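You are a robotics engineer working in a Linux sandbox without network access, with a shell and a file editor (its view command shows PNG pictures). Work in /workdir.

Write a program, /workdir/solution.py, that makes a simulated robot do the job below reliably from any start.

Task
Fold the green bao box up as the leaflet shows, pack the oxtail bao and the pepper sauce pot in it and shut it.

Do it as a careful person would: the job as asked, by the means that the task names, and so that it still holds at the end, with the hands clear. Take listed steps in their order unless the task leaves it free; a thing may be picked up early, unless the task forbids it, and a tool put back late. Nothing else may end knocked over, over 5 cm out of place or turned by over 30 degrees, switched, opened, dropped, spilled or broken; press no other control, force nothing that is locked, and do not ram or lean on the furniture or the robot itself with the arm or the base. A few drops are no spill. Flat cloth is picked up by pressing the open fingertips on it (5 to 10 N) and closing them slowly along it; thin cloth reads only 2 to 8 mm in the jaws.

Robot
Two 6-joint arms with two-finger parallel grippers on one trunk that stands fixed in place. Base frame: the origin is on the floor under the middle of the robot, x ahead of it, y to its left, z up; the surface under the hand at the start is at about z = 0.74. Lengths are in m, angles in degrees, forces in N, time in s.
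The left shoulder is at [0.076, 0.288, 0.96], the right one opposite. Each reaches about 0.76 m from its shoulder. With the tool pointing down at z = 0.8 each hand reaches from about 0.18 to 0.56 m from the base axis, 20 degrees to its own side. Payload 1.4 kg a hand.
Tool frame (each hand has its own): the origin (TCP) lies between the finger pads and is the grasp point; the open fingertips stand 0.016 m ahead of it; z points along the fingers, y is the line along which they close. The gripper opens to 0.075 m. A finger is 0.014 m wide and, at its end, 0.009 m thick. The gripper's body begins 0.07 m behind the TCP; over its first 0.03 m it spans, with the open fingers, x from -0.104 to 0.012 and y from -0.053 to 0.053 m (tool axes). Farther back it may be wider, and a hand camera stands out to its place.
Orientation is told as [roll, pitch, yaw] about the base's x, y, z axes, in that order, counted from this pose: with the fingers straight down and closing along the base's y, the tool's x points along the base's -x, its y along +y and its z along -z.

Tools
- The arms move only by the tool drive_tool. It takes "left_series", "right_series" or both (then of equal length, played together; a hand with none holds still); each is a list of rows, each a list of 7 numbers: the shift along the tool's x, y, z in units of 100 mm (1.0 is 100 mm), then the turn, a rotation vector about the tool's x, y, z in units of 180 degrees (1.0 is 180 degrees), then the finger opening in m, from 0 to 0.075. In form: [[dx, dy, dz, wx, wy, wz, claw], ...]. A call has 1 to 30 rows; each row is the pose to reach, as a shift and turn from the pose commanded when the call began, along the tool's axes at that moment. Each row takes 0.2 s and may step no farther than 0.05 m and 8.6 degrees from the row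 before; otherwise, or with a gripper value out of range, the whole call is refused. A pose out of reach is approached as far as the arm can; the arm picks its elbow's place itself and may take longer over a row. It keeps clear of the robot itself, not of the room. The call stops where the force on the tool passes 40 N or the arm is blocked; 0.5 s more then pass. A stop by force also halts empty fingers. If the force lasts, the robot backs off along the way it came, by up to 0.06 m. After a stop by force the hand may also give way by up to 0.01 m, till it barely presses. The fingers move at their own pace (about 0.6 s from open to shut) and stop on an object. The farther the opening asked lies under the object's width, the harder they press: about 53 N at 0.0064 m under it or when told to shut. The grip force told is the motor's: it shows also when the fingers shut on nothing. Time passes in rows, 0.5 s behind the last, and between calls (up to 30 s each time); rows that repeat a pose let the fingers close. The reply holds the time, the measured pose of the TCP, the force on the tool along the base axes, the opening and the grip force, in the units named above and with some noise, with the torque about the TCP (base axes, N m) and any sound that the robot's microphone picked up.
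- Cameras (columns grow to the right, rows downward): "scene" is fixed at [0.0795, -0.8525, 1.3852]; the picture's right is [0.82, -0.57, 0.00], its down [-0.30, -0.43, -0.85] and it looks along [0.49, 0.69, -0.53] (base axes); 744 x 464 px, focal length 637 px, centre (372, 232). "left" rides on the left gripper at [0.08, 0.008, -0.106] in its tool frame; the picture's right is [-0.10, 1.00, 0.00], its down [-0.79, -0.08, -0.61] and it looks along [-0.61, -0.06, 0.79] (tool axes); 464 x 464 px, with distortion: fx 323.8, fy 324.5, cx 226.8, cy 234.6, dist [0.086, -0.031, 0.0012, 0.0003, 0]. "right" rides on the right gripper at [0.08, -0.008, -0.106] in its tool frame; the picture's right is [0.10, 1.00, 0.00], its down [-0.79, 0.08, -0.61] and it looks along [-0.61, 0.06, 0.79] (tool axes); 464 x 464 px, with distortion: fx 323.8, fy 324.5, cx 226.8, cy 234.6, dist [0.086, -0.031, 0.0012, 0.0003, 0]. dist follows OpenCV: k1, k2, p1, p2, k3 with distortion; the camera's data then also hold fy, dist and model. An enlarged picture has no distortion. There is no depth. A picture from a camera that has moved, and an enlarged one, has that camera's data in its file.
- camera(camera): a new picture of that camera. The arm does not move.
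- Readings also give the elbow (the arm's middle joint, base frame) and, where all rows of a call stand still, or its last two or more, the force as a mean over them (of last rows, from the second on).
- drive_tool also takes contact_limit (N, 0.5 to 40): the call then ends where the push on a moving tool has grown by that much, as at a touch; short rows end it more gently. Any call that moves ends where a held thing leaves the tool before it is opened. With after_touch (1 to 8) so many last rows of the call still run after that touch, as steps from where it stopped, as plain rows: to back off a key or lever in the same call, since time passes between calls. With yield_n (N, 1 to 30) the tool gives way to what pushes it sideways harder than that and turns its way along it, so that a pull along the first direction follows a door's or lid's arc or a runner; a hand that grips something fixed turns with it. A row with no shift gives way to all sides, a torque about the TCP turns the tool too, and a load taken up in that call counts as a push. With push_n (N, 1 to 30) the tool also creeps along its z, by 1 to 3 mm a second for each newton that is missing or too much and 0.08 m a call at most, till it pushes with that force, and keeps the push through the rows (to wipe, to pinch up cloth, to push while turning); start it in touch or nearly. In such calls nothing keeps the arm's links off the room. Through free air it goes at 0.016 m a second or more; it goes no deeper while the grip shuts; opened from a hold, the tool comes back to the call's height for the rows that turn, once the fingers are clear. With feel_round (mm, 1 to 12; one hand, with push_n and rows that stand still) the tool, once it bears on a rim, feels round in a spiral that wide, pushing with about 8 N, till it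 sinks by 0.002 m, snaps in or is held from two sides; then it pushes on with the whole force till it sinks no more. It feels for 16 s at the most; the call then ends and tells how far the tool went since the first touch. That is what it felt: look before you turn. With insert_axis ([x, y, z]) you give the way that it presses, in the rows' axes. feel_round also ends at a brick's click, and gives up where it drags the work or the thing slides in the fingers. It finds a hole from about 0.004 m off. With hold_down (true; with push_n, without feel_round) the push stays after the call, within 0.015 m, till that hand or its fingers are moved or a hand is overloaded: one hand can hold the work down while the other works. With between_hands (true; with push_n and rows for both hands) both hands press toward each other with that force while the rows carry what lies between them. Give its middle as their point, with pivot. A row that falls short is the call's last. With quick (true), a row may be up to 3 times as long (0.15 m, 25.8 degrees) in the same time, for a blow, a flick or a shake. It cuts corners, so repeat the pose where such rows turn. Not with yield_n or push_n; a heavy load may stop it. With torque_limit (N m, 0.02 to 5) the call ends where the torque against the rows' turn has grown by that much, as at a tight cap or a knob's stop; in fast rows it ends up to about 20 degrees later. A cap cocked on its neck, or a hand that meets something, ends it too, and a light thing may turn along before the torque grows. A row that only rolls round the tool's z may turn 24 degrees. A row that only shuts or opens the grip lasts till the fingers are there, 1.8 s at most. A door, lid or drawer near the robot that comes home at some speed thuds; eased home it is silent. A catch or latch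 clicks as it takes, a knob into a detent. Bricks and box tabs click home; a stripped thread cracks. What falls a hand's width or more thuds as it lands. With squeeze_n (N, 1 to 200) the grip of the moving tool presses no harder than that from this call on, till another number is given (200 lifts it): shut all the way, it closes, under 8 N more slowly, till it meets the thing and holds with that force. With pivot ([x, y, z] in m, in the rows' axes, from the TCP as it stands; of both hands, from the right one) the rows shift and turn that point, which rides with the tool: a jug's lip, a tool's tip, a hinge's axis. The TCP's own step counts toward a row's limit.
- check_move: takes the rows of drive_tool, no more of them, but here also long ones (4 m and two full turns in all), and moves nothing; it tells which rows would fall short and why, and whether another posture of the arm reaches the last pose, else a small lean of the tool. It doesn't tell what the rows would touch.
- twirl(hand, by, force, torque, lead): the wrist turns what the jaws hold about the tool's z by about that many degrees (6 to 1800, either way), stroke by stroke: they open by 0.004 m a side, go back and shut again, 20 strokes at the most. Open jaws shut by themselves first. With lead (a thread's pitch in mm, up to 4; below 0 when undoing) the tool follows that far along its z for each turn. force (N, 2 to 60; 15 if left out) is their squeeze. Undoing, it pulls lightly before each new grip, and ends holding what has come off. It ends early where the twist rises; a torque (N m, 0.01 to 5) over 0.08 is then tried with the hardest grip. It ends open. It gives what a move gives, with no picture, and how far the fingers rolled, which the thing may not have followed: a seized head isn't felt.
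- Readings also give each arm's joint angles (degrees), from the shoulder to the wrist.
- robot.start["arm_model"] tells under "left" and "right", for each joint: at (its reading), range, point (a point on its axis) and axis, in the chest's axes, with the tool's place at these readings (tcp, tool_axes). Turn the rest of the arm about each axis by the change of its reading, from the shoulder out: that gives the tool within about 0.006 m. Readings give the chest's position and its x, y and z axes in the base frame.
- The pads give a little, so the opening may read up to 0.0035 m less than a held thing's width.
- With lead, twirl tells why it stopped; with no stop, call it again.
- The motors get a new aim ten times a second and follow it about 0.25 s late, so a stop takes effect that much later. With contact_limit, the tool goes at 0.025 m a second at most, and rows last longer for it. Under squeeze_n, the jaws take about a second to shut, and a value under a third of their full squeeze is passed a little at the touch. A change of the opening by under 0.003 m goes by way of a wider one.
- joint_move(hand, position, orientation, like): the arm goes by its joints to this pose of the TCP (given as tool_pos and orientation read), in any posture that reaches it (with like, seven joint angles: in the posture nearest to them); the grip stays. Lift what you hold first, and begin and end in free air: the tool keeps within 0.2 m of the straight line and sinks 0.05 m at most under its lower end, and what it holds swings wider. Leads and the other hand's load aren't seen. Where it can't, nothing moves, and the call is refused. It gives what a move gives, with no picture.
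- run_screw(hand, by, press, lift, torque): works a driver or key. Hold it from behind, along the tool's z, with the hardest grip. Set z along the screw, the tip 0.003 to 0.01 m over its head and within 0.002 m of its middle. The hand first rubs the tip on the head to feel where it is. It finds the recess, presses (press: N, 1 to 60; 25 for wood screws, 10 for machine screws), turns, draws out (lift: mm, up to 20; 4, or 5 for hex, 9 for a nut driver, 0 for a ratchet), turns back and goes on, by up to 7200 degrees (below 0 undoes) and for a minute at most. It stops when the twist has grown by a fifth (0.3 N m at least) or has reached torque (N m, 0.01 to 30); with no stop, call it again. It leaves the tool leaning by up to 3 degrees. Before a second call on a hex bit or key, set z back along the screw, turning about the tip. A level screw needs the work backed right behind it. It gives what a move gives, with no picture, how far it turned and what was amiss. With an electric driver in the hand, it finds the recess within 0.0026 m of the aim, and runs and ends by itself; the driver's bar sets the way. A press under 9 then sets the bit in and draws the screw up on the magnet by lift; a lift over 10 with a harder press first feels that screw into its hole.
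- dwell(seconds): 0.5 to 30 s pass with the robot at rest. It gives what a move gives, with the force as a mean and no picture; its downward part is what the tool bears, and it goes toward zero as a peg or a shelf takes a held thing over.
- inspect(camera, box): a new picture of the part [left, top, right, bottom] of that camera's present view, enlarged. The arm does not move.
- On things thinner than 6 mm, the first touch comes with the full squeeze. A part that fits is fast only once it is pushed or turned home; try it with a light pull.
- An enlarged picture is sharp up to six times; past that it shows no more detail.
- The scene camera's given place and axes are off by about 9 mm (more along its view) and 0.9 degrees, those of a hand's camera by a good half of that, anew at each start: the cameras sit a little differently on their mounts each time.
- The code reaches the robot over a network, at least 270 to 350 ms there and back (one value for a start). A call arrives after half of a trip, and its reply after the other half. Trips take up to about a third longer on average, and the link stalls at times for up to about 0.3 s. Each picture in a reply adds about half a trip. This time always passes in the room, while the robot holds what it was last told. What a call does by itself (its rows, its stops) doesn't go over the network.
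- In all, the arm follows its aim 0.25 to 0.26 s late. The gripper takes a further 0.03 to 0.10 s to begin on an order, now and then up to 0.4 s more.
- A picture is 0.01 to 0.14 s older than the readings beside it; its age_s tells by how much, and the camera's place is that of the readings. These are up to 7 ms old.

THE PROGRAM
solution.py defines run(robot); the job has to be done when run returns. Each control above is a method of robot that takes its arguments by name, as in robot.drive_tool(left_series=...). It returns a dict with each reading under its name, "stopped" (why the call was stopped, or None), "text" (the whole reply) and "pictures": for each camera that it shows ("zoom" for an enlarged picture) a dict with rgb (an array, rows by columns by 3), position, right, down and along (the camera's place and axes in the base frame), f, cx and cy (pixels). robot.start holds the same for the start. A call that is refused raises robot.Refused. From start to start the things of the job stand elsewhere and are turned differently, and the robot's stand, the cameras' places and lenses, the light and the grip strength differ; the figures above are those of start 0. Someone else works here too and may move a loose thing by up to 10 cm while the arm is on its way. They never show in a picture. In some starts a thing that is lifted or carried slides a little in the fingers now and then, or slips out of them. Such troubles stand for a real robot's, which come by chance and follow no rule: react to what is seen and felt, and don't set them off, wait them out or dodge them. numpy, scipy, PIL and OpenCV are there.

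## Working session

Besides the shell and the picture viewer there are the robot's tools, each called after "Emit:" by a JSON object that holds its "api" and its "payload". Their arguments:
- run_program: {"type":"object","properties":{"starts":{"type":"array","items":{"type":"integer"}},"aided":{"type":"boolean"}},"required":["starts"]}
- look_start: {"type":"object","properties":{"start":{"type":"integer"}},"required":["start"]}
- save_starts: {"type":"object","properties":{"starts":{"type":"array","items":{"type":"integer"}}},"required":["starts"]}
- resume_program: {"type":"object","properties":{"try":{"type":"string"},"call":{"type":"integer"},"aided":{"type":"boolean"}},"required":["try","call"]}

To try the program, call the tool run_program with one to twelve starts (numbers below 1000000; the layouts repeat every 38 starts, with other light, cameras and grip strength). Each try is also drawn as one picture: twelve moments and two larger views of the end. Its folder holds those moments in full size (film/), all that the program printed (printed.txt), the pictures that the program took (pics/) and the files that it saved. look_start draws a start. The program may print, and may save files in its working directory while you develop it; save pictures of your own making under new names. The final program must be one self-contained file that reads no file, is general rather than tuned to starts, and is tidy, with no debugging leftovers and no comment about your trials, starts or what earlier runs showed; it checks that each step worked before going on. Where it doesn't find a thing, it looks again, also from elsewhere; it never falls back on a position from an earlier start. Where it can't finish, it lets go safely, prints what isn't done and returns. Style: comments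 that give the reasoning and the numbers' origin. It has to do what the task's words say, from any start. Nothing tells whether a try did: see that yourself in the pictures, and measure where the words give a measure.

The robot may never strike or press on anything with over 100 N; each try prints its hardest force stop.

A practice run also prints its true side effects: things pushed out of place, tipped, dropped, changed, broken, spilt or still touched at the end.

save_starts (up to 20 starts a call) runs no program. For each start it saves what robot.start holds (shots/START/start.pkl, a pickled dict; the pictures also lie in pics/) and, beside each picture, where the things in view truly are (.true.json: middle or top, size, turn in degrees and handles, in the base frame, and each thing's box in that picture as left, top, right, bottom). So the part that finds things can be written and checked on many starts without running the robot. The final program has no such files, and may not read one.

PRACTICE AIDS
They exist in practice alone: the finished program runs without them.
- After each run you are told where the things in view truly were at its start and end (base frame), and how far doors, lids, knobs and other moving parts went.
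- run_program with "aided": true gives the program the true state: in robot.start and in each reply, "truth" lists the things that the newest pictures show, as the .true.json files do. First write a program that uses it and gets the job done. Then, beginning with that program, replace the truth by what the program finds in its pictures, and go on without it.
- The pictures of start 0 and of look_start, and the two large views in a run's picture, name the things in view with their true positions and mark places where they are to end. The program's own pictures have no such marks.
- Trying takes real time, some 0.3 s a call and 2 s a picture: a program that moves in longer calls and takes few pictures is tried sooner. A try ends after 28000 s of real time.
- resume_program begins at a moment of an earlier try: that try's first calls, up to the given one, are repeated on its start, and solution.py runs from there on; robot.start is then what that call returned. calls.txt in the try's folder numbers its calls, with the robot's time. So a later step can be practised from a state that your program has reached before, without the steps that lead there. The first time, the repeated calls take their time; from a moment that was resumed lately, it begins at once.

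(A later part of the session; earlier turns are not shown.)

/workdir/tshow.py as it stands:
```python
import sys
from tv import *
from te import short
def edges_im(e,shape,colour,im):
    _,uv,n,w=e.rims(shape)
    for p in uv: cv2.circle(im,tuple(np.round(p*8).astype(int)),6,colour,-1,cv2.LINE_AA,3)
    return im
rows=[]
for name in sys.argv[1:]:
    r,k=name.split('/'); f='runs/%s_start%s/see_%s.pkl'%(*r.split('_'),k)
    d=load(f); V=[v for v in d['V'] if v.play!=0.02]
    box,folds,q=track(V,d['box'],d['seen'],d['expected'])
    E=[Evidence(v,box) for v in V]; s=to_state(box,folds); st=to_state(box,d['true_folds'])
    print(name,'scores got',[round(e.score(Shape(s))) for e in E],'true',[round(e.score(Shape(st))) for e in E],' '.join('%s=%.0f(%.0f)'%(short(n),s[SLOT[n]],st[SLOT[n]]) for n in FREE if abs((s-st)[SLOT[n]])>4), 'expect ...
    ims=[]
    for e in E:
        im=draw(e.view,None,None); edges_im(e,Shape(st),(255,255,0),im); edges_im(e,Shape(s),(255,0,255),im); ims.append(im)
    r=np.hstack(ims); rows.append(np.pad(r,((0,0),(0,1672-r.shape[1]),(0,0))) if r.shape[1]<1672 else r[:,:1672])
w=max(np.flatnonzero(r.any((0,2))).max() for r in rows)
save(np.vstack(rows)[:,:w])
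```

```bash
cd /workdir && for s in 4 6 9; do echo "== $s"; grep -e roll_side -e lock_side -e erect_back runs/081_start$s/log.txt | cut -c1-150; done
```

```text
== 4
#310 erect_back:1425 L [126, 175, 69] F [-1, -1, 0] w0.0 
#311 erect_back:1426 L [63, 89, 97] F [3, 0, 0] w0.0 back=91 lw=2
#312 erect_back:1427 R [14, -87, 9] F [0, 0, -1] w5.0 lw=-3 rbe=89 box(414,3,5.2)
==     erect_back:1427 stopped in row 2 (right hand): the force on the tool passed its limit at 40 N (the readings are from after the stop); the comma
#337 erect_back:1425 L [116, 173, 79] F [-4, -2, 1] w0.2 
#338 erect_back:1426 L [65, 89, 97] F [2, 0, -1] w0.2 back=91
#339 erect_back:1427 R [8, -88, 4] F [-1, -1, 16] w1.1 rfe=90 rbe=90
#340 erect_back:1429 L [95, 186, 87] F [-5, -3, 1] w0.2 
#344 roll_side:1439 L [6, 186, 35] F [-1, 0, 0] w0.0 lo=32
#345 roll_side:1440 L [12, 72, 35] F [-1, 2, 1] w40.0 lfe=89 lbe=90 lo=88 lt=23 li=117
#346 lock_side:1455 L [11, 75, 30] F [0, 1, 3] w40.0 li=123
#347 lock_side:1456 L [10, 79, 28] F [1, -1, 2] w23.8 lo=90 li=136
#348 lock_side:1457 L [32, 82, 19] F [-1, -1, 1] w23.9 lt=26
#349 lock_side:1459 L [32, 89, 17] F [-1, 0, 1] w5.8 lt=54 li=126
#350 lock_side:1467 L [29, 90, 9] F [-1, -2, 18] w5.9 lt=63 li=117
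#351 lock_side:1467 L [26, 91, 4] F [-1, -1, 22] w6.2 lt=88 li=93
#352 lock_side:1467 L [27, 90, 6] F [2, -3, 26] w6.2 
==     lock_side:1467 None {'heard': 'click, click'}
#353 lock_side:1470 L [34, 88, 23] F [1, 0, 0] w29.4 
#354 lock_side:1472 L [-30, 87, 123] F [3, -2, 0] w50.7 
#390 roll_side:1439 R [7, -189, 34] F [-1, -1, 0] w0.0 ro=34
#391 roll_side:1440 R [14, -72, 37] F [0, 0, 1] w39.8 rbe=90 ro=89 rt=91 ri=46
#392 lock_side:1455 R [12, -74, 31] F [-1, -1, 0] w39.8 rt=93 ri=51
#393 lock_side:1456 R [12, -79, 30] F [-1, -1, 2] w24.5 rfe=92 ri=66
#394 lock_side:1457 R [33, -85, 16] F [-2, 0, 2] w23.6 rfe=90 ri=74
#395 lock_side:1459 R [33, -90, 16] F [-1, 1, 2] w6.3 rt=79 ri=102
#396 lock_side:1467 R [30, -89, 8] F [-1, 1, 19] w6.3 rt=89 ri=92
==     lock_side:1467 None {'heard': 'click, click'}
#397 lock_side:1470 R [35, -90, 22] F [0, -1, -1] w29.7 
#398 lock_side:1472 R [-31, -89, 121] F [3, 2, -1] w50.6 
== 6
#333 erect_back:1425 L [127, 174, 68] F [-4, -1, 1] w0.0 
#334 erect_back:1426 L [67, 89, 97] F [5, 0, -3] w0.0 back=91 lw=2
#335 erect_back:1427 R [8, -89, 2] F [-3, -2, 14] w1.3 lw=-1 rfe=89 rbe=89
#336 erect_back:1429 L [96, 186, 88] F [-5, -2, 1] w0.0 lw=-3
#340 roll_side:1439 L [8, 187, 36] F [-2, 0, 1] w0.0 
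#341 roll_side:1440 L [14, 72, 35] F [-1, 0, 1] w40.2 lbe=90 lo=88 lt=22 li=117
#342 lock_side:1455 L [13, 76, 30] F [-2, 3, 2] w40.2 li=125
#343 lock_side:1456 L [13, 79, 29] F [0, 0, 1] w24.3 lfe=90 lo=90 li=136
#344 lock_side:1457 L [33, 82, 17] F [-1, -2, 2] w24.2 lt=25
#345 lock_side:1459 L [33, 89, 16] F [0, 0, 1] w5.8 lt=54 li=125
#346 lock_side:1467 L [30, 89, 8] F [-2, 0, 19] w5.9 lt=56 li=123
#347 lock_side:1467 L [27, 90, 3] F [-1, -2, 22] w6.2 lt=86 li=95
#348 lock_side:1467 L [27, 88, 4] F [2, -2, 25] w6.2 lt=88 li=93
==     lock_side:1467 None {'heard': 'click, click'}
#349 lock_side:1470 L [38, 87, 23] F [0, -1, -1] w29.2 
#350 lock_side:1472 L [-28, 89, 123] F [1, -1, 0] w49.6 
#386 roll_side:1439 R [7, -189, 34] F [0, 0, 1] w0.0 ro=35
#387 roll_side:1440 R [13, -70, 38] F [0, -1, 2] w40.1 ro=90 rt=96 ri=37
#388 lock_side:1455 R [12, -73, 33] F [-1, -2, 1] w39.8 ri=43
#389 lock_side:1456 R [12, -79, 30] F [1, 0, 2] w24.1 ri=59
#390 lock_side:1457 R [31, -83, 14] F [0, 1, 2] w24.1 ri=67
#391 lock_side:1459 R [31, -82, 15] F [-1, 0, 0] w19.5 rt=94 ri=73
#392 lock_side:1459 R [31, -89, 15] F [-2, 0, 0] w6.1 rt=75 ri=105
#393 lock_side:1467 R [29, -90, 7] F [-2, -1, 19] w6.4 rt=88 ri=92
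==     lock_side:1467 None {'heard': 'click, click'}
#394 lock_side:1470 R [33, -87, 22] F [0, 0, -1] w29.5 
#395 lock_side:1472 R [-35, -87, 118] F [2, 2, -1] w49.5 
== 9
#377 erect_back:1425 L [131, 177, 61] F [-6, -2, 0] w0.2 
#378 erect_back:1426 L [68, 93, 96] F [1, 1, -1] w0.2 back=88 lw=7
#379 erect_back:1427 R [9, -89, 3] F [-2, -2, 16] w1.3 lw=2 rbe=88 box(407,-5,-2.2)
#380 erect_back:1429 L [100, 186, 87] F [-5, -2, 2] w0.2 lw=-3 rw=22
#384 roll_side:1439 L [9, 193, 35] F [1, 1, 1] w0.3 
#385 roll_side:1440 L [15, 72, 38] F [-2, 2, 3] w40.7 lfe=90 lbe=89 lo=89 lt=97 li=40
#386 lock_side:1455 L [14, 76, 32] F [-1, 0, 2] w40.7 li=48
#387 lock_side:1456 L [15, 80, 31] F [1, -2, 0] w23.1 li=62
#388 lock_side:1457 L [34, 83, 18] F [-1, -1, 1] w23.9 li=69
#389 lock_side:1459 L [34, 82, 18] F [0, -1, 2] w18.8 lt=94 li=73
#390 lock_side:1459 L [34, 88, 19] F [-1, -3, 1] w6.1 lt=72 li=108 box(408,-4,-2.9)
#391 lock_side:1467 L [30, 87, 12] F [-4, -1, 20] w6.0 lt=83 li=97
#392 lock_side:1467 L [27, 88, 7] F [-5, -1, 25] w6.0 lt=90 li=91
==     lock_side:1467 None {'heard': 'click, click'}
#393 lock_side:1470 L [34, 92, 23] F [0, 0, 0] w30.0 
#394 lock_side:1472 L [-32, 89, 120] F [4, -2, -1] w50.1 
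#430 roll_side:1439 R [8, -187, 36] F [0, -1, 1] w0.1 ro=33
#431 roll_side:1440 R [8, -73, 39] F [-1, -1, 2] w40.4 rbe=89 ro=89 rt=95 ri=37 rw=137 box(419,-3,3.5)
#432 lock_side:1455 R [6, -76, 34] F [-2, -2, 3] w40.4 ri=46
#433 lock_side:1456 R [6, -81, 33] F [0, 0, 1] w24.5 ri=60 rw=133
#434 lock_side:1457 R [23, -86, 18] F [-1, 2, 1] w24.5 back=85 ri=72 rw=135
#435 lock_side:1459 R [24, -84, 18] F [-2, 1, 2] w17.0 rt=89 ri=79 rw=133
#436 lock_side:1459 R [24, -89, 18] F [-2, 1, 3] w6.0 rt=74 ri=107 rw=124
#437 lock_side:1467 R [21, -91, 7] F [-2, -1, 18] w6.7 rt=89 ri=91
==     lock_side:1467 None {'heard': 'click, click'}
#438 lock_side:1470 R [25, -96, 21] F [0, 0, -2] w29.8 rw=133
#439 lock_side:1472 R [-39, -93, 121] F [2, 1, -1] w49.6 rw=79
```

```bash
cd /workdir && ls runs/081_start1 | grep -v -e '^see_' -e '^state_' -e '^item_' ; sed -n '333,336p' runs/081_start1/calls.txt | cut -c1-400; ls runs/081_start1/film; cat runs/081_start1/printed.txt | head; grep -n -e grip -e 'fold_' -e 'slide' runs/081_start9/log.txt | grep -e 'rw=' | cut -c1-150; grep -n 'rw=' runs/081_start9/log.txt | head -20 | cut -c1-160
```

```text
calls.txt
film
film.png
log.txt
pics
printed.txt
solution.py
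start.pkl
sum.txt
333 780.2 s drive_tool
334 782.5 s drive_tool
335 784.4 s drive_tool
336 786.3 s drive_tool
00_0s.png
01_39s.png
02_80s.png
03_117s.png
04_178s.png
05_238s.png
06_339s.png
07_480s.png
08_662s.png
09_785s.png
10_918s.png
11_1048s.png
266:#249 fold_back_ear:1316 R [86, -128, 43] F [0, -5, 5] w0.0 front=96 lfe=1 rbe=13 rw=84 box(358,20,0.7)
267:#250 fold_back_ear:1316 R [110, -127, 31] F [1, -7, 2] w0.0 back=40 rbe=5 rw=69 box(357,21,1.6)
268:#251 fold_back_ear:1317 R [69, -193, 60] F [2, 1, -1] w0.0 back=65 rw=44 box(357,20,0.0)
541:#532 fold_wing:1683 R [56, -79, 118] F [1, -1, -1] w55.4 rw=95
542:#533 fold_wing:1683 R [62, -54, 120] F [-1, -1, -1] w10.8 rw=164
543:#534 fold_wing:1684 R [62, -150, 118] F [-4, 3, 0] w51.3 rw=90
202:==   see (374,22,14.5) back=42 tuck=2 lbe=-2 lw=-3 rw=0 q83 | err 1.8 0.0
266:#249 fold_back_ear:1316 R [86, -128, 43] F [0, -5, 5] w0.0 front=96 lfe=1 rbe=13 rw=84 box(358,20,0.7)
267:#250 fold_back_ear:1316 R [110, -127, 31] F [1, -7, 2] w0.0 back=40 rbe=5 rw=69 box(357,21,1.6)
268:#251 fold_back_ear:1317 R [69, -193, 60] F [2, 1, -1] w0.0 back=65 rw=44 box(357,20,0.0)
270:==   see (352,29,2.6) front=97 back=65 lid=-3 lfe=-2 li=-2 rbe=5 rw=44 q86 | err 2.1 0.5
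273:==   see (352,29,2.6) front=97 back=64 lfe=-3 li=-3 rbe=5 rw=45 q87 | err 2.0 0.4
283:==   see (352,28,2.1) back=59 lfe=-6 li=-0 rbe=86 rw=41 q89 | err 1.6 0.3 TRUE lfe:0
301:==   see (366,34,6.1) front=82 tuck=4 lo=0 li=3 ri=-2 rw=44 q88 | err 1.8 0.3 TRUE tuck:-1 8s
308:==   see (400,6,1.5) tuck=-0 li=0 lw=-7 ri=3 rw=41 q92 | err 2.6 0.1
352:==   see (404,5,0.0) li=0 rbe=85 rw=43 q91 | err 2.2 0.2
359:==   see (404,7,-0.2) tuck=-1 li=-2 rbe=90 ro=2 rw=39 q89 | err 3.8 0.0 TRUE rbe:84
381:#380 erect_back:1429 L [100, 186, 87] F [-5, -2, 2] w0.2 lw=-3 rw=22
383:==   see (405,10,-0.0) back=87 lw=-3 ro=14 rw=19 q86 | err 2.8 0.1 TRUE lt:24 li:8 ro:0 ri:-0
397:#396 leave_ears:1385 R [-46, -76, 120] F [2, 1, -1] w49.4 rbe=85 rw=34 box(416,-11,0.8)
399:==   see (413,4,3.6) lbe=90 lo=91 lt=87 li=93 rbe=85 ro=-1 ri=1 rw=34 q83 | err 2.6 0.3 9s
411:#412 hook:1194 R [2, -182, 65] F [-1, -2, 1] w0.0 rt=31 ri=46 rw=43
415:==   see (411,3,3.6) tuck=-2 lo=89 rt=6 ri=24 rw=45 q87 | err 1.9 0.4 TRUE ri:19 6s
419:#421 raise_side:1409 R [1, -101, 108] F [0, -2, 0] w1.0 rbe=88 ro=71 rt=14 rw=108 box(412,-9,-1.0)
420:#422 raise_side:1410 R [0, -138, 98] F [0, 1, 0] w1.0 rbe=86 ro=52 rw=57 box(417,-11,1.9)
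423:==   see (413,2,4.2) lid=-3 ro=35 rw=56 q79 | err 1.8 0.3 TRUE rt:13 ri:20 7s
```

```bash
cd /workdir && python3 tshow.py 081_4/499 081_6/506 081_1/326
```

```text
081_4/499 scores got [465, 494, 318] true [413, 443, 346] lid=94(76) tuck=84(98) expected {'lid': 93, 'tuck': 86}
081_6/506 scores got [517, 381, 326] true [402, 332, 310] front=93(84) ri=172(179) rw=95(89) expected {'lid': 93, 'tuck': 86}
081_1/326 scores got [761, 845] true [875, 891] front=80(85) li=39(34) rfe=98(90) rbe=99(89) ri=-4(0) expected {'back': 87}
```

View /workdir/v/a.png

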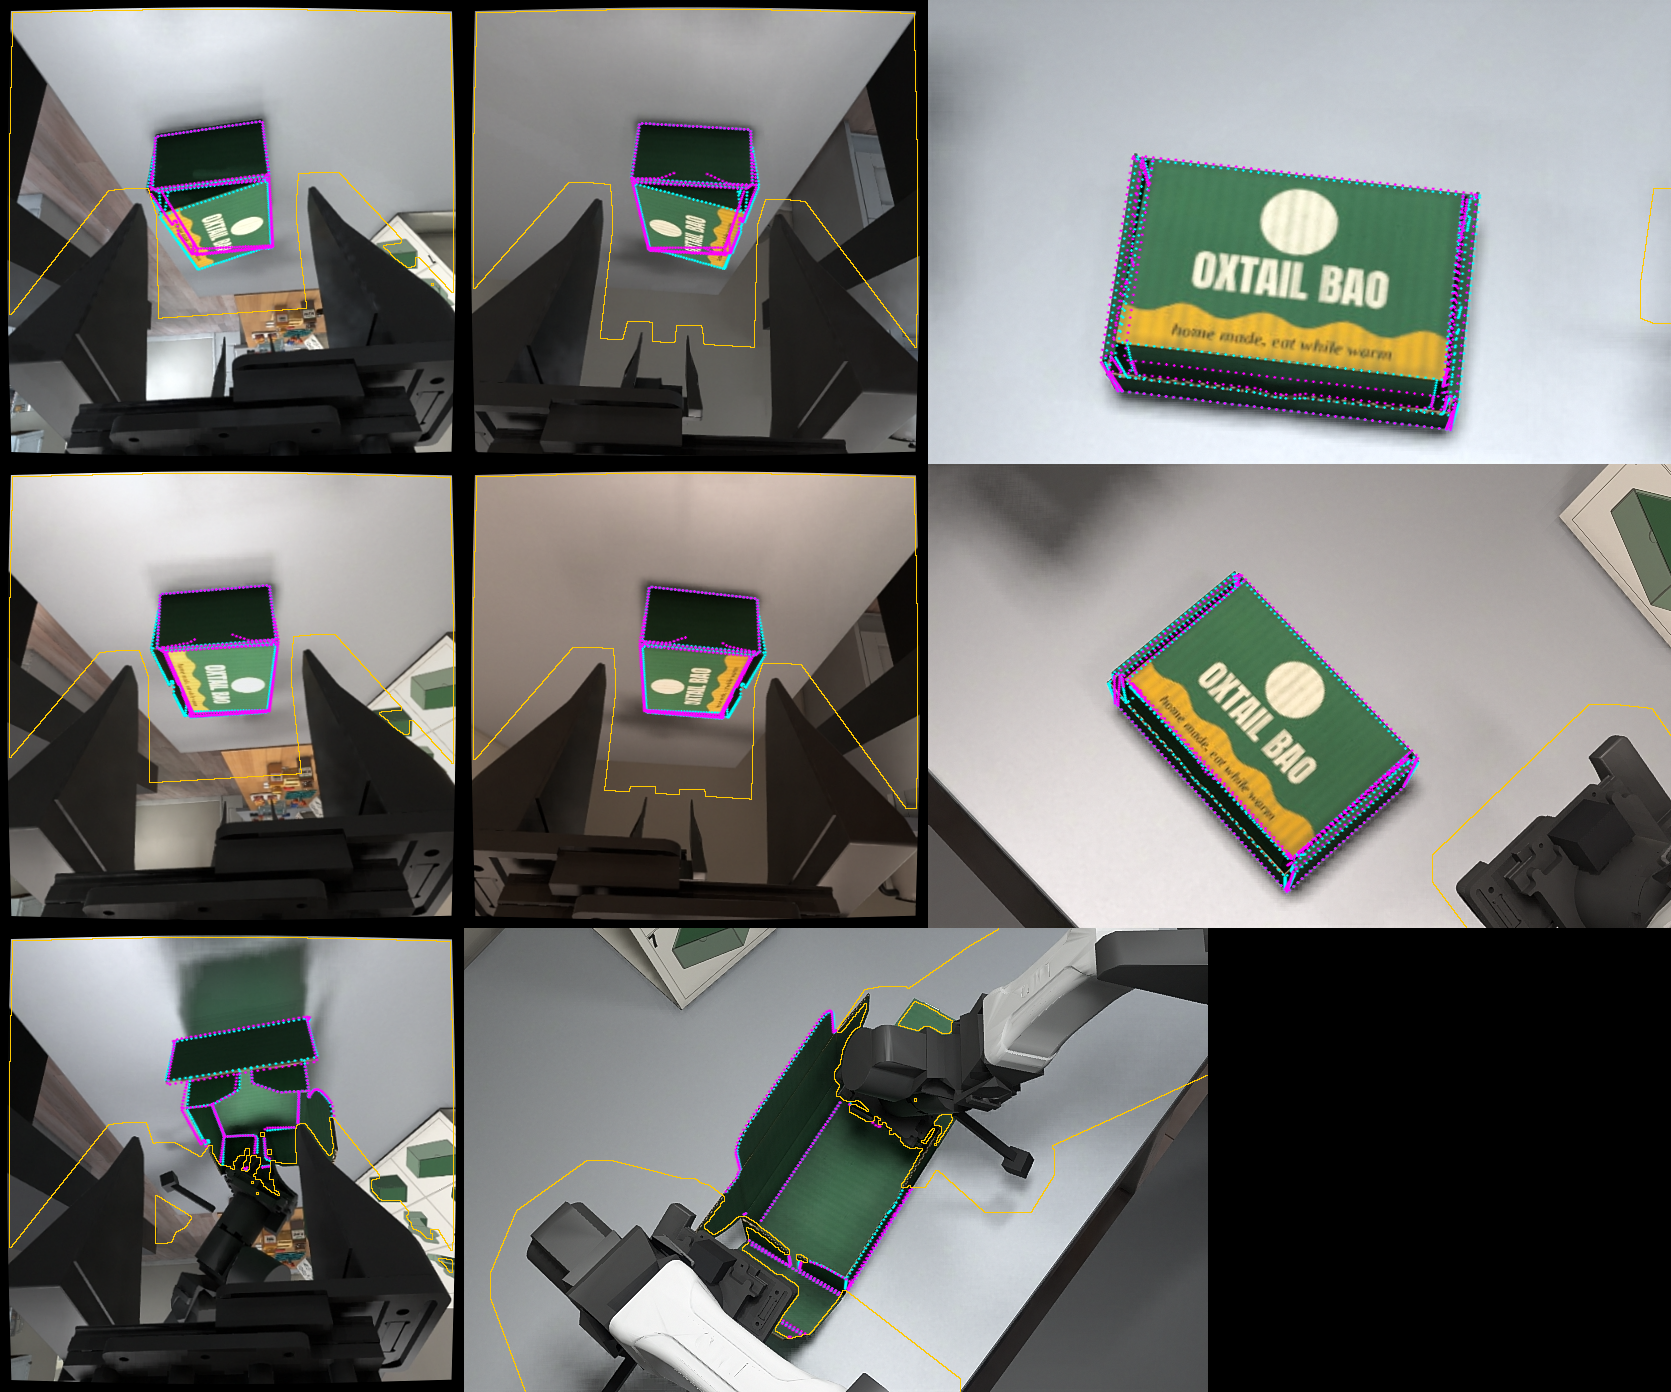

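```bash
cd /workdir && sed -n '/STAGE fold the front/,/fold_ears left/p' runs/081_start9/log.txt | cut -c1-150 | sed -n '28,80p'; grep -n -B8 -A12 'erect_back:1427 stopped' runs/081_start4/log.txt | cut -c1-250 | head -30
```

```text
#223 home:658 L [-14, 222, 169] F [0, 0, 0] w74.7 R [-17, -219, 169] F [0, 0, 1] w74.5 
==   see (405,2,0.7) front=36 lfe=-1 lo=1 li=1 ri=3 q87 | err 2.3 0.1
== overfold_front  t=491 real=764
#227 hold:1165 L [3, 198, 16] F [0, 0, 1] w74.7 
#228 hold:1166 L [-4, 199, -2] F [4, 0, 16] w74.7 
#229 overfold_front:1278 R [-137, -49, 19] F [0, -1, 0] w0.1 
#230 overfold_front:1279 R [-25, -41, 25] F [-4, -2, 3] w0.1 front=144 lfe=-7 rfe=-7
#231 overfold_front:1279 R [-25, -41, 25] F [-4, -2, 4] w0.1 
#232 overfold_front:1280 R [-83, -43, 42] F [2, 2, 0] w0.1 front=84 lfe=-1 rfe=-1
#233 overfold_front:1282 L [-2, 195, 135] F [0, 0, -2] w74.7 R [-98, -52, 122] F [-1, 1, 0] w0.1 
#234 home:658 L [-12, 219, 170] F [0, 0, 0] w74.7 R [-15, -219, 169] F [0, 0, -1] w75.0 
==   see (404,1,0.7) front=85 lo=-2 li=6 ri=1 q92 | err 2.0 0.2 TRUE li:0
== STAGE fold the ears in
== fold_ears right t=523 real=815
#238 grip_front:1131 L [-65, 83, 76] F [-1, 0, 0] w34.8 
#239 grip_front:1132 L [-58, 54, 44] F [2, 0, 0] w34.8 
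#240 grip_front:1133 L [-61, 54, 43] F [0, 1, 1] w1.4  box(408,-13,-2.0)
#241 grip_front:1135 L [-64, 57, 39] F [0, 0, 18] w1.4 
==   see (403,-2,-0.2) lfe=0 lo=1 li=2 q91 | err 2.5 0.0
#244 fold_back_ear:1308 R [82, -163, 26] F [0, 1, 0] w0.0 
#245 fold_back_ear:1309 R [81, -127, 26] F [6, -2, -2] w0.0 
#246 fold_back_ear:1310 R [64, -115, 32] F [1, -1, 0] w0.0 front=93 back=85 rbe=8 box(361,12,-2.3)
#247 fold_back_ear:1312 R [77, -216, 59] F [-2, 1, 0] w0.0 rbe=4
#248 fold_back_ear:1314 R [105, -173, 37] F [0, -2, 0] w0.0 
#249 fold_back_ear:1316 R [86, -128, 43] F [0, -5, 5] w0.0 front=96 lfe=1 rbe=13 rw=84 box(358,20,0.7)
#250 fold_back_ear:1316 R [110, -127, 31] F [1, -7, 2] w0.0 back=40 rbe=5 rw=69 box(357,21,1.6)
#251 fold_back_ear:1317 R [69, -193, 60] F [2, 1, -1] w0.0 back=65 rw=44 box(357,20,0.0)
#252 home:658 R [26, -251, 168] F [-2, 0, 0] w74.8 lid=-2
==   see (352,29,2.6) front=97 back=65 lid=-3 lfe=-2 li=-2 rbe=5 rw=44 q86 | err 2.1 0.5
#255 see:1020 R [26, -251, 237] F [0, 0, -1] w74.8 
#257 home:658 R [27, -251, 170] F [1, 0, 0] w74.8 
==   see (352,29,2.6) front=97 back=64 lfe=-3 li=-3 rbe=5 rw=45 q87 | err 2.0 0.4
#259 fold_back_ear:1308 R [88, -163, 14] F [1, 2, -1] w0.0 
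#260 fold_back_ear:1309 R [88, -128, 12] F [4, -2, -2] w0.0 
#261 fold_back_ear:1310 R [30, -92, 34] F [2, -1, -1] w0.0 back=80 rbe=84
#262 fold_back_ear:1312 R [44, -188, 64] F [-1, 1, -1] w0.0 rbe=41
#263 fold_back_ear:1314 R [67, -148, 34] F [-3, -1, 3] w0.0 
#264 fold_back_ear:1316 R [39, -80, 40] F [-1, -2, 2] w0.0 back=74 rbe=112
#265 fold_back_ear:1316 R [51, -55, 27] F [-1, -1, 0] w0.0 back=67 rbe=159
#266 fold_back_ear:1317 R [39, -158, 63] F [1, 1, -2] w0.0 rbe=85
#267 home:658 R [27, -252, 168] F [-1, 0, 0] w74.7 back=59
==   see (352,28,2.1) back=59 lfe=-6 li=-0 rbe=86 rw=41 q89 | err 1.6 0.3 TRUE lfe:0
#270 fold_front_ear:1328 R [-77, -162, 38] F [0, 0, 1] w0.0 
#271 fold_front_ear:1329 R [-77, -122, 39] F [0, 0, 0] w0.0 
#272 fold_front_ear:1331 R [-85, -105, 18] F [-6, -9, 8] w50.0 rfe=21 box(373,31,4.1)
#273 fold_front_ear:1331 R [-75, -70, 21] F [0, -1, 1] w11.4 rfe=16 box(371,27,2.5)
#274 fold_front_ear:1332 R [-77, -151, 65] F [0, 0, 0] w54.6 front=93 back=64 rfe=8 box(374,24,1.9)
#275 home:658 R [4, -255, 170] F [0, 0, 0] w75.0 
==   see (368,33,4.3) front=95 back=64 lfe=-0 li=-3 rfe=7 q91 | err 1.9 0.3
#278 fold_front_ear:1328 R [-73, -162, 37] F [-1, 0, 2] w0.0  box(372,23,1.3)
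#279 fold_front_ear:1329 R [-75, -122, 39] F [3, 0, -1] w0.0 
#280 fold_front_ear:1331 R [-62, -119, 27] F [-8, -15, 15] w49.3 rfe=34 rt=2 box(380,34,4.5)
#281 fold_front_ear:1331 R [-44, -119, 25] F [-4, -20, 14] w11.9  box(381,37,4.5)
315-#304 raise_side:1409 L [-1, 98, 110] F [0, 3, 2] w1.4 lo=74 li=23 box(411,0,5.3)
316-#305 raise_side:1410 L [-1, 142, 95] F [-4, 3, 0] w1.4 lo=49 li=28 box(415,2,3.5)
317-#306 raise_side:1411 L [-3, 143, 142] F [-1, 0, -2] w30.4 lo=34
318-#307 home:658 L [-6, 214, 169] F [0, 0, 0] w74.2 
319-==   see (407,7,3.8) lo=34 lt=9 li=28 rbe=86 ro=7 q94 | err 1.0 0.5 TRUE ro:0
320-#310 erect_back:1425 L [126, 175, 69] F [-1, -1, 0] w0.0 
321-#311 erect_back:1426 L [63, 89, 97] F [3, 0, 0] w0.0 back=91 lw=2
322-#312 erect_back:1427 R [14, -87, 9] F [0, 0, -1] w5.0 lw=-3 rbe=89 box(414,3,5.2)
323:==     erect_back:1427 stopped in row 2 (right hand): the force on the tool passed its limit at 40 N (the readings are from after the stop); the commanded pose is now the measured one {'stopped in row 2 (right hand)': 'the force on the tool passe
324-==   RETREAT Stopped('stopped in row 2 (right hand): the force on the tool passed its limit at 40 N (the readings are from after the 
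325-#313 retreat:670 L [71, 137, 138] F [0, 0, -1] w15.0 back=88 rbe=87 box(411,4,7.0)
326-#314 retreat:670 R [-28, -87, 123] F [0, 0, -1] w20.5 lid=2 box(413,2,5.4)
327-#315 home:658 L [14, 212, 169] F [1, 0, 1] w74.8 R [-44, -225, 167] F [-1, 0, 0] w74.7  box(410,3,7.3)
328-#316 home:658 L [14, 212, 169] F [1, 0, 0] w74.8 
329-#317 home:658 R [-44, -225, 169] F [1, 0, 0] w74.7 
330-==   see (402,8,7.8) back=85 lid=1 rfe=89 rbe=88 ro=1 q92 | err 0.8 0.3 8s
331-== slide  t=701 real=1207
332-#321 grip_front:1131 R [-66, -63, 77] F [-1, -1, 0] w35.2 back=85
333-#322 grip_front:1132 R [-62, -37, 41] F [-2, -1, 2] w35.2 
334-#323 grip_front:1133 R [-61, -36, 41] F [0, -1, 0] w1.7 
335-#324 grip_front:1135 R [-61, -36, 41] F [2, 0, 1] w1.7 
```

```bash
cd /workdir && sed -n '/STAGE pack/,/STAGE fold the lid/p' runs/081_start9/log.txt | cut -c1-130 ; sed -n '/STAGE pack/,/STAGE fold the lid/p' runs/081_start4/log.txt | cut -c1-130 | grep -e box -e bao -e pot
```

```text
== STAGE pack the bao and the pot
#446 check every row is in reach
#447 pick_up:1585 L [8, 491, 119] F [0, 0, 0] w75.0 
==   item bao (409,498,0.0) 0.613 true (410,489,4.4)
#449 check every row is in reach
#450 pick_up:1585 L [27, 486, 80] F [-1, 0, 0] w75.0 
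  item bao (409,495,0.0) 0.583 true (410,489,4.4)
#452 pick_up:1591 L [43, 480, 8] F [-3, -1, 1] w75.0 
#453 pick_up:1592 L [43, 481, 10] F [0, -1, 1] w53.3 
       oxtail bao [0.431, 0.476, 0.775] 2.0 1
#454 pick_up:1595 L [42, 481, 24] F [-1, 0, -2] w53.3 
       oxtail bao [0.39, 0.2, 0.851] -80.0 8
#455 pack:1645 L [-14, 202, 100] F [0, -1, -2] w53.3 
       oxtail bao [0.409, 0.034, 0.85] -80.0 8
#456 pack:1647 L [-6, 34, 99] F [-2, 1, -2] w53.3 
       oxtail bao [0.408, 0.034, 0.777] -80.0 8
#457 put_down:1603 L [-7, 35, 24] F [-1, 1, 6] w53.3 
       oxtail bao [0.41, 0.035, 0.763] -80.0 0
#458 put_down:1604 L [-3, 34, 26] F [0, 1, 6] w63.2 
#459 put_down:1605 L [-2, 35, 113] F [0, 1, 0] w63.2 
#460 is_packed:1630 L [-5, 34, 144] F [-4, 5, -1] w75.4 
  item bao (408,43,96.0) 0.683 true (406,47,-77.6)
#462 home:658 L [-5, 211, 170] F [0, 0, -1] w75.4 
==   see (415,14,5.7) ro=88 q78 | err 3.0 0.1
#466 check every row is in reach
#467 pick_up:1585 R [-108, -438, 118] F [0, 1, 0] w75.0 
  item sauce pot (362,-413,0.0) 0.966 true (368,-412,-125.6)
#469 check every row is in reach
#470 pick_up:1585 R [-105, -431, 79] F [0, 0, 1] w75.0 
  item sauce pot (362,-413,0.0) 0.955 true (368,-412,-125.6)
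#472 pick_up:1591 R [-96, -417, 9] F [0, 0, 1] w75.0 
#473 pick_up:1592 R [-97, -417, 8] F [1, -1, 0] w48.7 
       pepper sauce pot [0.353, -0.42, 0.777] -129.0 0
#474 pick_up:1595 R [-95, -417, 28] F [0, -1, -2] w47.9 
       pepper sauce pot [0.415, -0.194, 0.851] -96.0 8
#475 pack:1645 R [-13, -197, 101] F [-1, -1, -1] w47.9 
       oxtail bao [0.411, 0.061, 0.763] -72.0 0
       pepper sauce pot [0.412, -0.04, 0.848] -96.0 7
#476 pack:1647 R [-24, -68, 101] F [-2, -1, 0] w47.9  box(424,27,11.9)
       pepper sauce pot [0.416, -0.038, 0.793] -96.0 9
#477 put_down:1603 R [-19, -65, 45] F [-2, -2, 15] w47.9 rw=72
       pepper sauce pot [0.413, -0.037, 0.758] -89.0 0
#478 put_down:1604 R [-15, -65, 47] F [-3, -2, 15] w59.8 rw=64 box(426,26,10.8)
       pepper sauce pot [0.405, -0.039, 0.758] -92.0 0
#479 put_down:1605 R [-11, -64, 116] F [-1, 0, -1] w59.8  box(421,22,7.5)
#480 is_packed:1630 R [-13, -65, 144] F [-2, -3, -1] w75.0 
  item sauce pot (405,-24,0.0) 0.898 true (404,-27,-89.6)
#482 home:658 R [-71, -249, 169] F [1, -1, 0] w75.0 
==   see (417,38,9.8) rw=60 q78 | err 3.3 0.1 9s
== STAGE fold the lid's wings and tuck
== STAGE pack the bao and the pot
  item bao (398,500,124.0) 0.675 true (402,498,-53.8)
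  item bao (400,498,124.0) 0.633 true (402,498,-53.8)
       oxtail bao [0.411, 0.492, 0.779] -54.0 0
       oxtail bao [0.396, 0.197, 0.854] -84.0 8
       oxtail bao [0.41, 0.03, 0.854] -84.0 8
       oxtail bao [0.41, 0.029, 0.771] -84.0 8
       oxtail bao [0.41, 0.03, 0.763] -84.0 0
#417 put_down:1604 L [0, 30, 17] F [1, 0, 2] w63.3 lid=-4 box(412,-3,3.1)
  item bao (404,31,92.0) 0.731 true (403,35,-83.8)
  item sauce pot (385,-408,0.0) 0.976 true (383,-407,-19.8)
  item sauce pot (385,-407,0.0) 0.962 true (383,-407,-19.8)
       pepper sauce pot [0.389, -0.411, 0.776] -20.0 0
       pepper sauce pot [0.409, -0.203, 0.85] 11.0 8
       pepper sauce pot [0.409, -0.049, 0.849] 11.0 8
       pepper sauce pot [0.408, -0.05, 0.763] 11.0 8
       pepper sauce pot [0.409, -0.05, 0.758] 10.0 0
#437 put_down:1604 R [-1, -45, 16] F [-2, 0, 1] w60.1 lid=-4 box(410,-3,2.5)
  item sauce pot (401,-42,0.0) 0.97 true (401,-45,10.2)
```

```bash
cd /workdir && for s in 1 4 6; do echo "== $s"; sed -n '/STAGE fold the ears/,/STAGE fold and lock/p' runs/081_start$s/log.txt | grep -e 'fold_back_ear:13[01][0-9]' -e grip_front:1135 | grep -v -e :1314 -e :1317 | cut -c1-130; done; grep -h -A1 'fold_back_ear:.* R \[[78].*, -12.*' runs/0{77,78,80}*/log.txt | grep -v '^--' | cut -c1-110 | paste - - | cut -c1-200
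```

```text
== 1
#223 grip_front:1135 L [-61, 54, 40] F [0, 0, 18] w1.5 
#226 fold_back_ear:1308 R [85, -162, 30] F [0, -1, 0] w0.0 
#227 fold_back_ear:1309 R [83, -128, 25] F [2, -2, -1] w0.0 
#228 fold_back_ear:1310 R [47, -99, 40] F [8, -2, 1] w0.0 front=90 back=100 rbe=14 box(394,6,2.7) TILT 7
#229 fold_back_ear:1312 R [35, -192, 57] F [-5, 3, 1] w0.0 front=83 back=84 rbe=0
#231 fold_back_ear:1316 R [27, -127, 41] F [-4, -9, 8] w0.0 back=81 rbe=38 box(404,16,8.4)
#232 fold_back_ear:1316 R [42, -72, 38] F [-1, -1, 2] w0.0 back=56 rbe=19 box(408,18,8.6)
#237 fold_back_ear:1308 R [79, -165, 16] F [0, 1, 0] w0.1 
#238 fold_back_ear:1308 R [75, -164, 11] F [-4, 1, 2] w0.1 
#239 fold_back_ear:1309 R [88, -129, 8] F [-3, -1, 1] w0.1 
#240 fold_back_ear:1310 R [31, -93, 33] F [2, -2, -1] w0.1 back=78 rbe=86 box(407,15,6.6) TILT 2
#241 fold_back_ear:1312 R [106, -194, 64] F [-6, 3, 13] w0.1 back=68 rbe=43
#243 fold_back_ear:1316 R [49, -83, 43] F [0, -2, 2] w0.1 back=75 rbe=121
#244 fold_back_ear:1316 R [51, -54, 23] F [-1, -2, 1] w0.1 back=63 rbe=165
#266 grip_front:1135 R [-63, -58, 39] F [-2, 1, 17] w1.4 
#269 fold_back_ear:1308 L [91, 162, 13] F [1, 0, 1] w0.0 
#270 fold_back_ear:1309 L [91, 127, 13] F [3, 1, -1] w0.0 
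#271 fold_back_ear:1310 L [33, 93, 37] F [-1, 1, 1] w0.0 front=91 back=92 lbe=78 TILT 7
#272 fold_back_ear:1312 L [47, 190, 64] F [1, 0, -1] w0.0 front=84 back=82 lbe=38
#274 fold_back_ear:1316 L [46, 84, 44] F [-1, 2, 2] w0.0 lbe=117
#275 fold_back_ear:1316 L [51, 56, 28] F [-1, 1, 0] w0.0 back=68 lbe=162
== 4
#225 grip_front:1135 L [-66, 56, 38] F [1, -1, 17] w1.4 
#228 fold_back_ear:1308 R [83, -160, 25] F [2, -1, -1] w0.0 
#229 fold_back_ear:1309 R [83, -125, 26] F [2, -1, 0] w0.0 
#230 fold_back_ear:1310 R [51, -98, 40] F [8, -4, 2] w0.0 front=93 back=96 rbe=20 box(407,-4,1.0) TILT 9
#231 fold_back_ear:1312 R [42, -189, 59] F [3, 0, -2] w0.0 front=84 back=84 rbe=7 box(409,-3,1.6)
#233 fold_back_ear:1316 R [31, -80, 39] F [-1, -1, 2] w0.0 back=73 lid=-1 rbe=113 box(411,-1,3.1)
#234 fold_back_ear:1316 R [52, -58, 28] F [-1, -1, 1] w0.0 back=67 rbe=164
#256 grip_front:1135 R [-63, -57, 38] F [-1, 1, 18] w1.5 
#259 fold_back_ear:1308 L [90, 165, 11] F [1, 1, 0] w0.3 
#260 fold_back_ear:1309 L [90, 129, 11] F [5, 1, -3] w0.3 
#261 fold_back_ear:1310 L [40, 94, 39] F [3, 2, 0] w0.3 front=92 back=92 lbe=66 TILT 7
#262 fold_back_ear:1312 L [46, 192, 64] F [0, -1, -1] w0.3 front=84 back=84 lbe=32
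#264 fold_back_ear:1316 L [44, 86, 42] F [0, 2, 2] w0.3 back=87 lbe=128
#265 fold_back_ear:1316 L [49, 57, 26] F [0, 2, 1] w0.3 back=66 lbe=164
== 6
#248 grip_front:1135 L [-65, 54, 38] F [1, -2, 16] w1.7 
#251 fold_back_ear:1308 R [82, -162, 25] F [5, -2, -2] w0.1 
#252 fold_back_ear:1309 R [81, -128, 24] F [-2, 1, 1] w0.1 
#253 fold_back_ear:1310 R [47, -105, 37] F [6, -5, 0] w0.1 front=93 back=94 rbe=24 box(410,-9,-0.4) TILT 9
#254 fold_back_ear:1312 R [37, -192, 59] F [5, -2, -2] w0.1 front=84 back=83 rbe=8
#256 fold_back_ear:1316 R [30, -77, 37] F [0, 0, 2] w0.1 back=75 lid=-1 rbe=115 box(412,-8,0.1)
#257 fold_back_ear:1316 R [52, -57, 26] F [-1, -1, 0] w0.1 back=67 rbe=164
#279 grip_front:1135 R [-61, -56, 38] F [0, 0, 19] w1.6 
#282 fold_back_ear:1308 L [90, 161, 9] F [-3, -1, 1] w0.3 
#283 fold_back_ear:1309 L [90, 130, 9] F [2, 2, 1] w0.3 
#284 fold_back_ear:1310 L [42, 95, 38] F [1, 1, 0] w0.3 front=92 back=92 lbe=69 TILT 8
#285 fold_back_ear:1312 L [45, 194, 60] F [-1, -1, 0] w0.3 front=84 back=84 lbe=33
#287 fold_back_ear:1316 L [47, 87, 45] F [-1, 3, 2] w0.3 back=87 lbe=119 box(415,-6,0.8)
#288 fold_back_ear:1316 L [51, 57, 26] F [-1, 1, 1] w0.3 back=66 lbe=164
#233 fold_back_ear:1098 R [84, -127, 28] F [3, -1, -1] w0.0 	#234 fold_back_ear:1099 R [48, -97, 42] F [2, -1, 3] w0.0 front=92 back=97 rbe=18 ro=-1 box(409,11,2.6) TILT 9
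#259 fold_back_ear:1098 R [82, -125, 26] F [4, -1, -1] w0.0 	#260 fold_back_ear:1099 R [50, -96, 42] F [10, -3, 0] w0.0 front=92 back=96 rbe=18 box(405,1,0.8) TILT 9
#257 fold_back_ear:1098 R [83, -126, 26] F [5, -2, -2] w0.0 	#258 fold_back_ear:1099 R [50, -98, 40] F [7, -3, 1] w0.0 front=93 back=95 rbe=20 box(406,12,4.1) TILT 9
#228 fold_back_ear:1103 R [83, -126, 28] F [4, -2, -1] w0.0 	#229 fold_back_ear:1104 R [48, -96, 40] F [6, -2, 2] w0.0 front=89 back=102 rbe=14 box(403,5,0.7) TILT 5
#240 fold_back_ear:1103 R [83, -123, 30] F [7, -3, -3] w0.1 	#241 fold_back_ear:1104 R [20, -93, 27] F [6, -2, -3] w0.1 back=92 rbe=85 TILT 2
#275 fold_back_ear:1103 R [83, -125, 28] F [7, -1, -4] w0.0 	#276 fold_back_ear:1104 R [51, -99, 38] F [2, -2, 2] w0.0 front=92 back=96 rbe=18 box(410,-3,0.6) TILT 8
#287 fold_back_ear:1103 R [83, -126, 27] F [5, -1, -2] w0.0 	#288 fold_back_ear:1104 R [48, -99, 38] F [5, -2, 1] w0.0 front=92 back=96 rbe=21 box(402,2,0.6) TILT 8
#221 fold_back_ear:1103 R [85, -127, 29] F [3, -1, -2] w0.0 	#222 fold_back_ear:1104 R [49, -96, 44] F [7, -3, 1] w0.0 front=92 back=97 rbe=16 box(406,-1,1.6) TILT 8
#223 fold_back_ear:1109 R [83, -124, 27] F [2, -1, 0] w0.0 	#224 fold_back_ear:1110 R [49, -95, 41] F [3, -1, 2] w0.0 front=91 back=98 rbe=16 box(405,7,1.6) TILT 7
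#219 fold_back_ear:1109 R [82, -124, 28] F [6, -3, -2] w0.0 	#220 fold_back_ear:1110 R [47, -105, 36] F [7, -4, 1] w0.0 front=93 back=94 rbe=24 box(404,4,3.2) TILT 9
#253 fold_back_ear:1109 R [85, -128, 22] F [4, -2, -2] w0.3 	#254 fold_back_ear:1110 R [45, -96, 42] F [6, -2, 1] w0.3 front=89 back=102 rbe=14 TILT 5
#223 fold_back_ear:1109 R [82, -127, 26] F [4, -1, -1] w0.0 	#224 fold_back_ear:1110 R [49, -96, 40] F [7, -2, 1] w0.0 front=92 back=96 rbe=17 box(403,5,1.0) TILT 8
```

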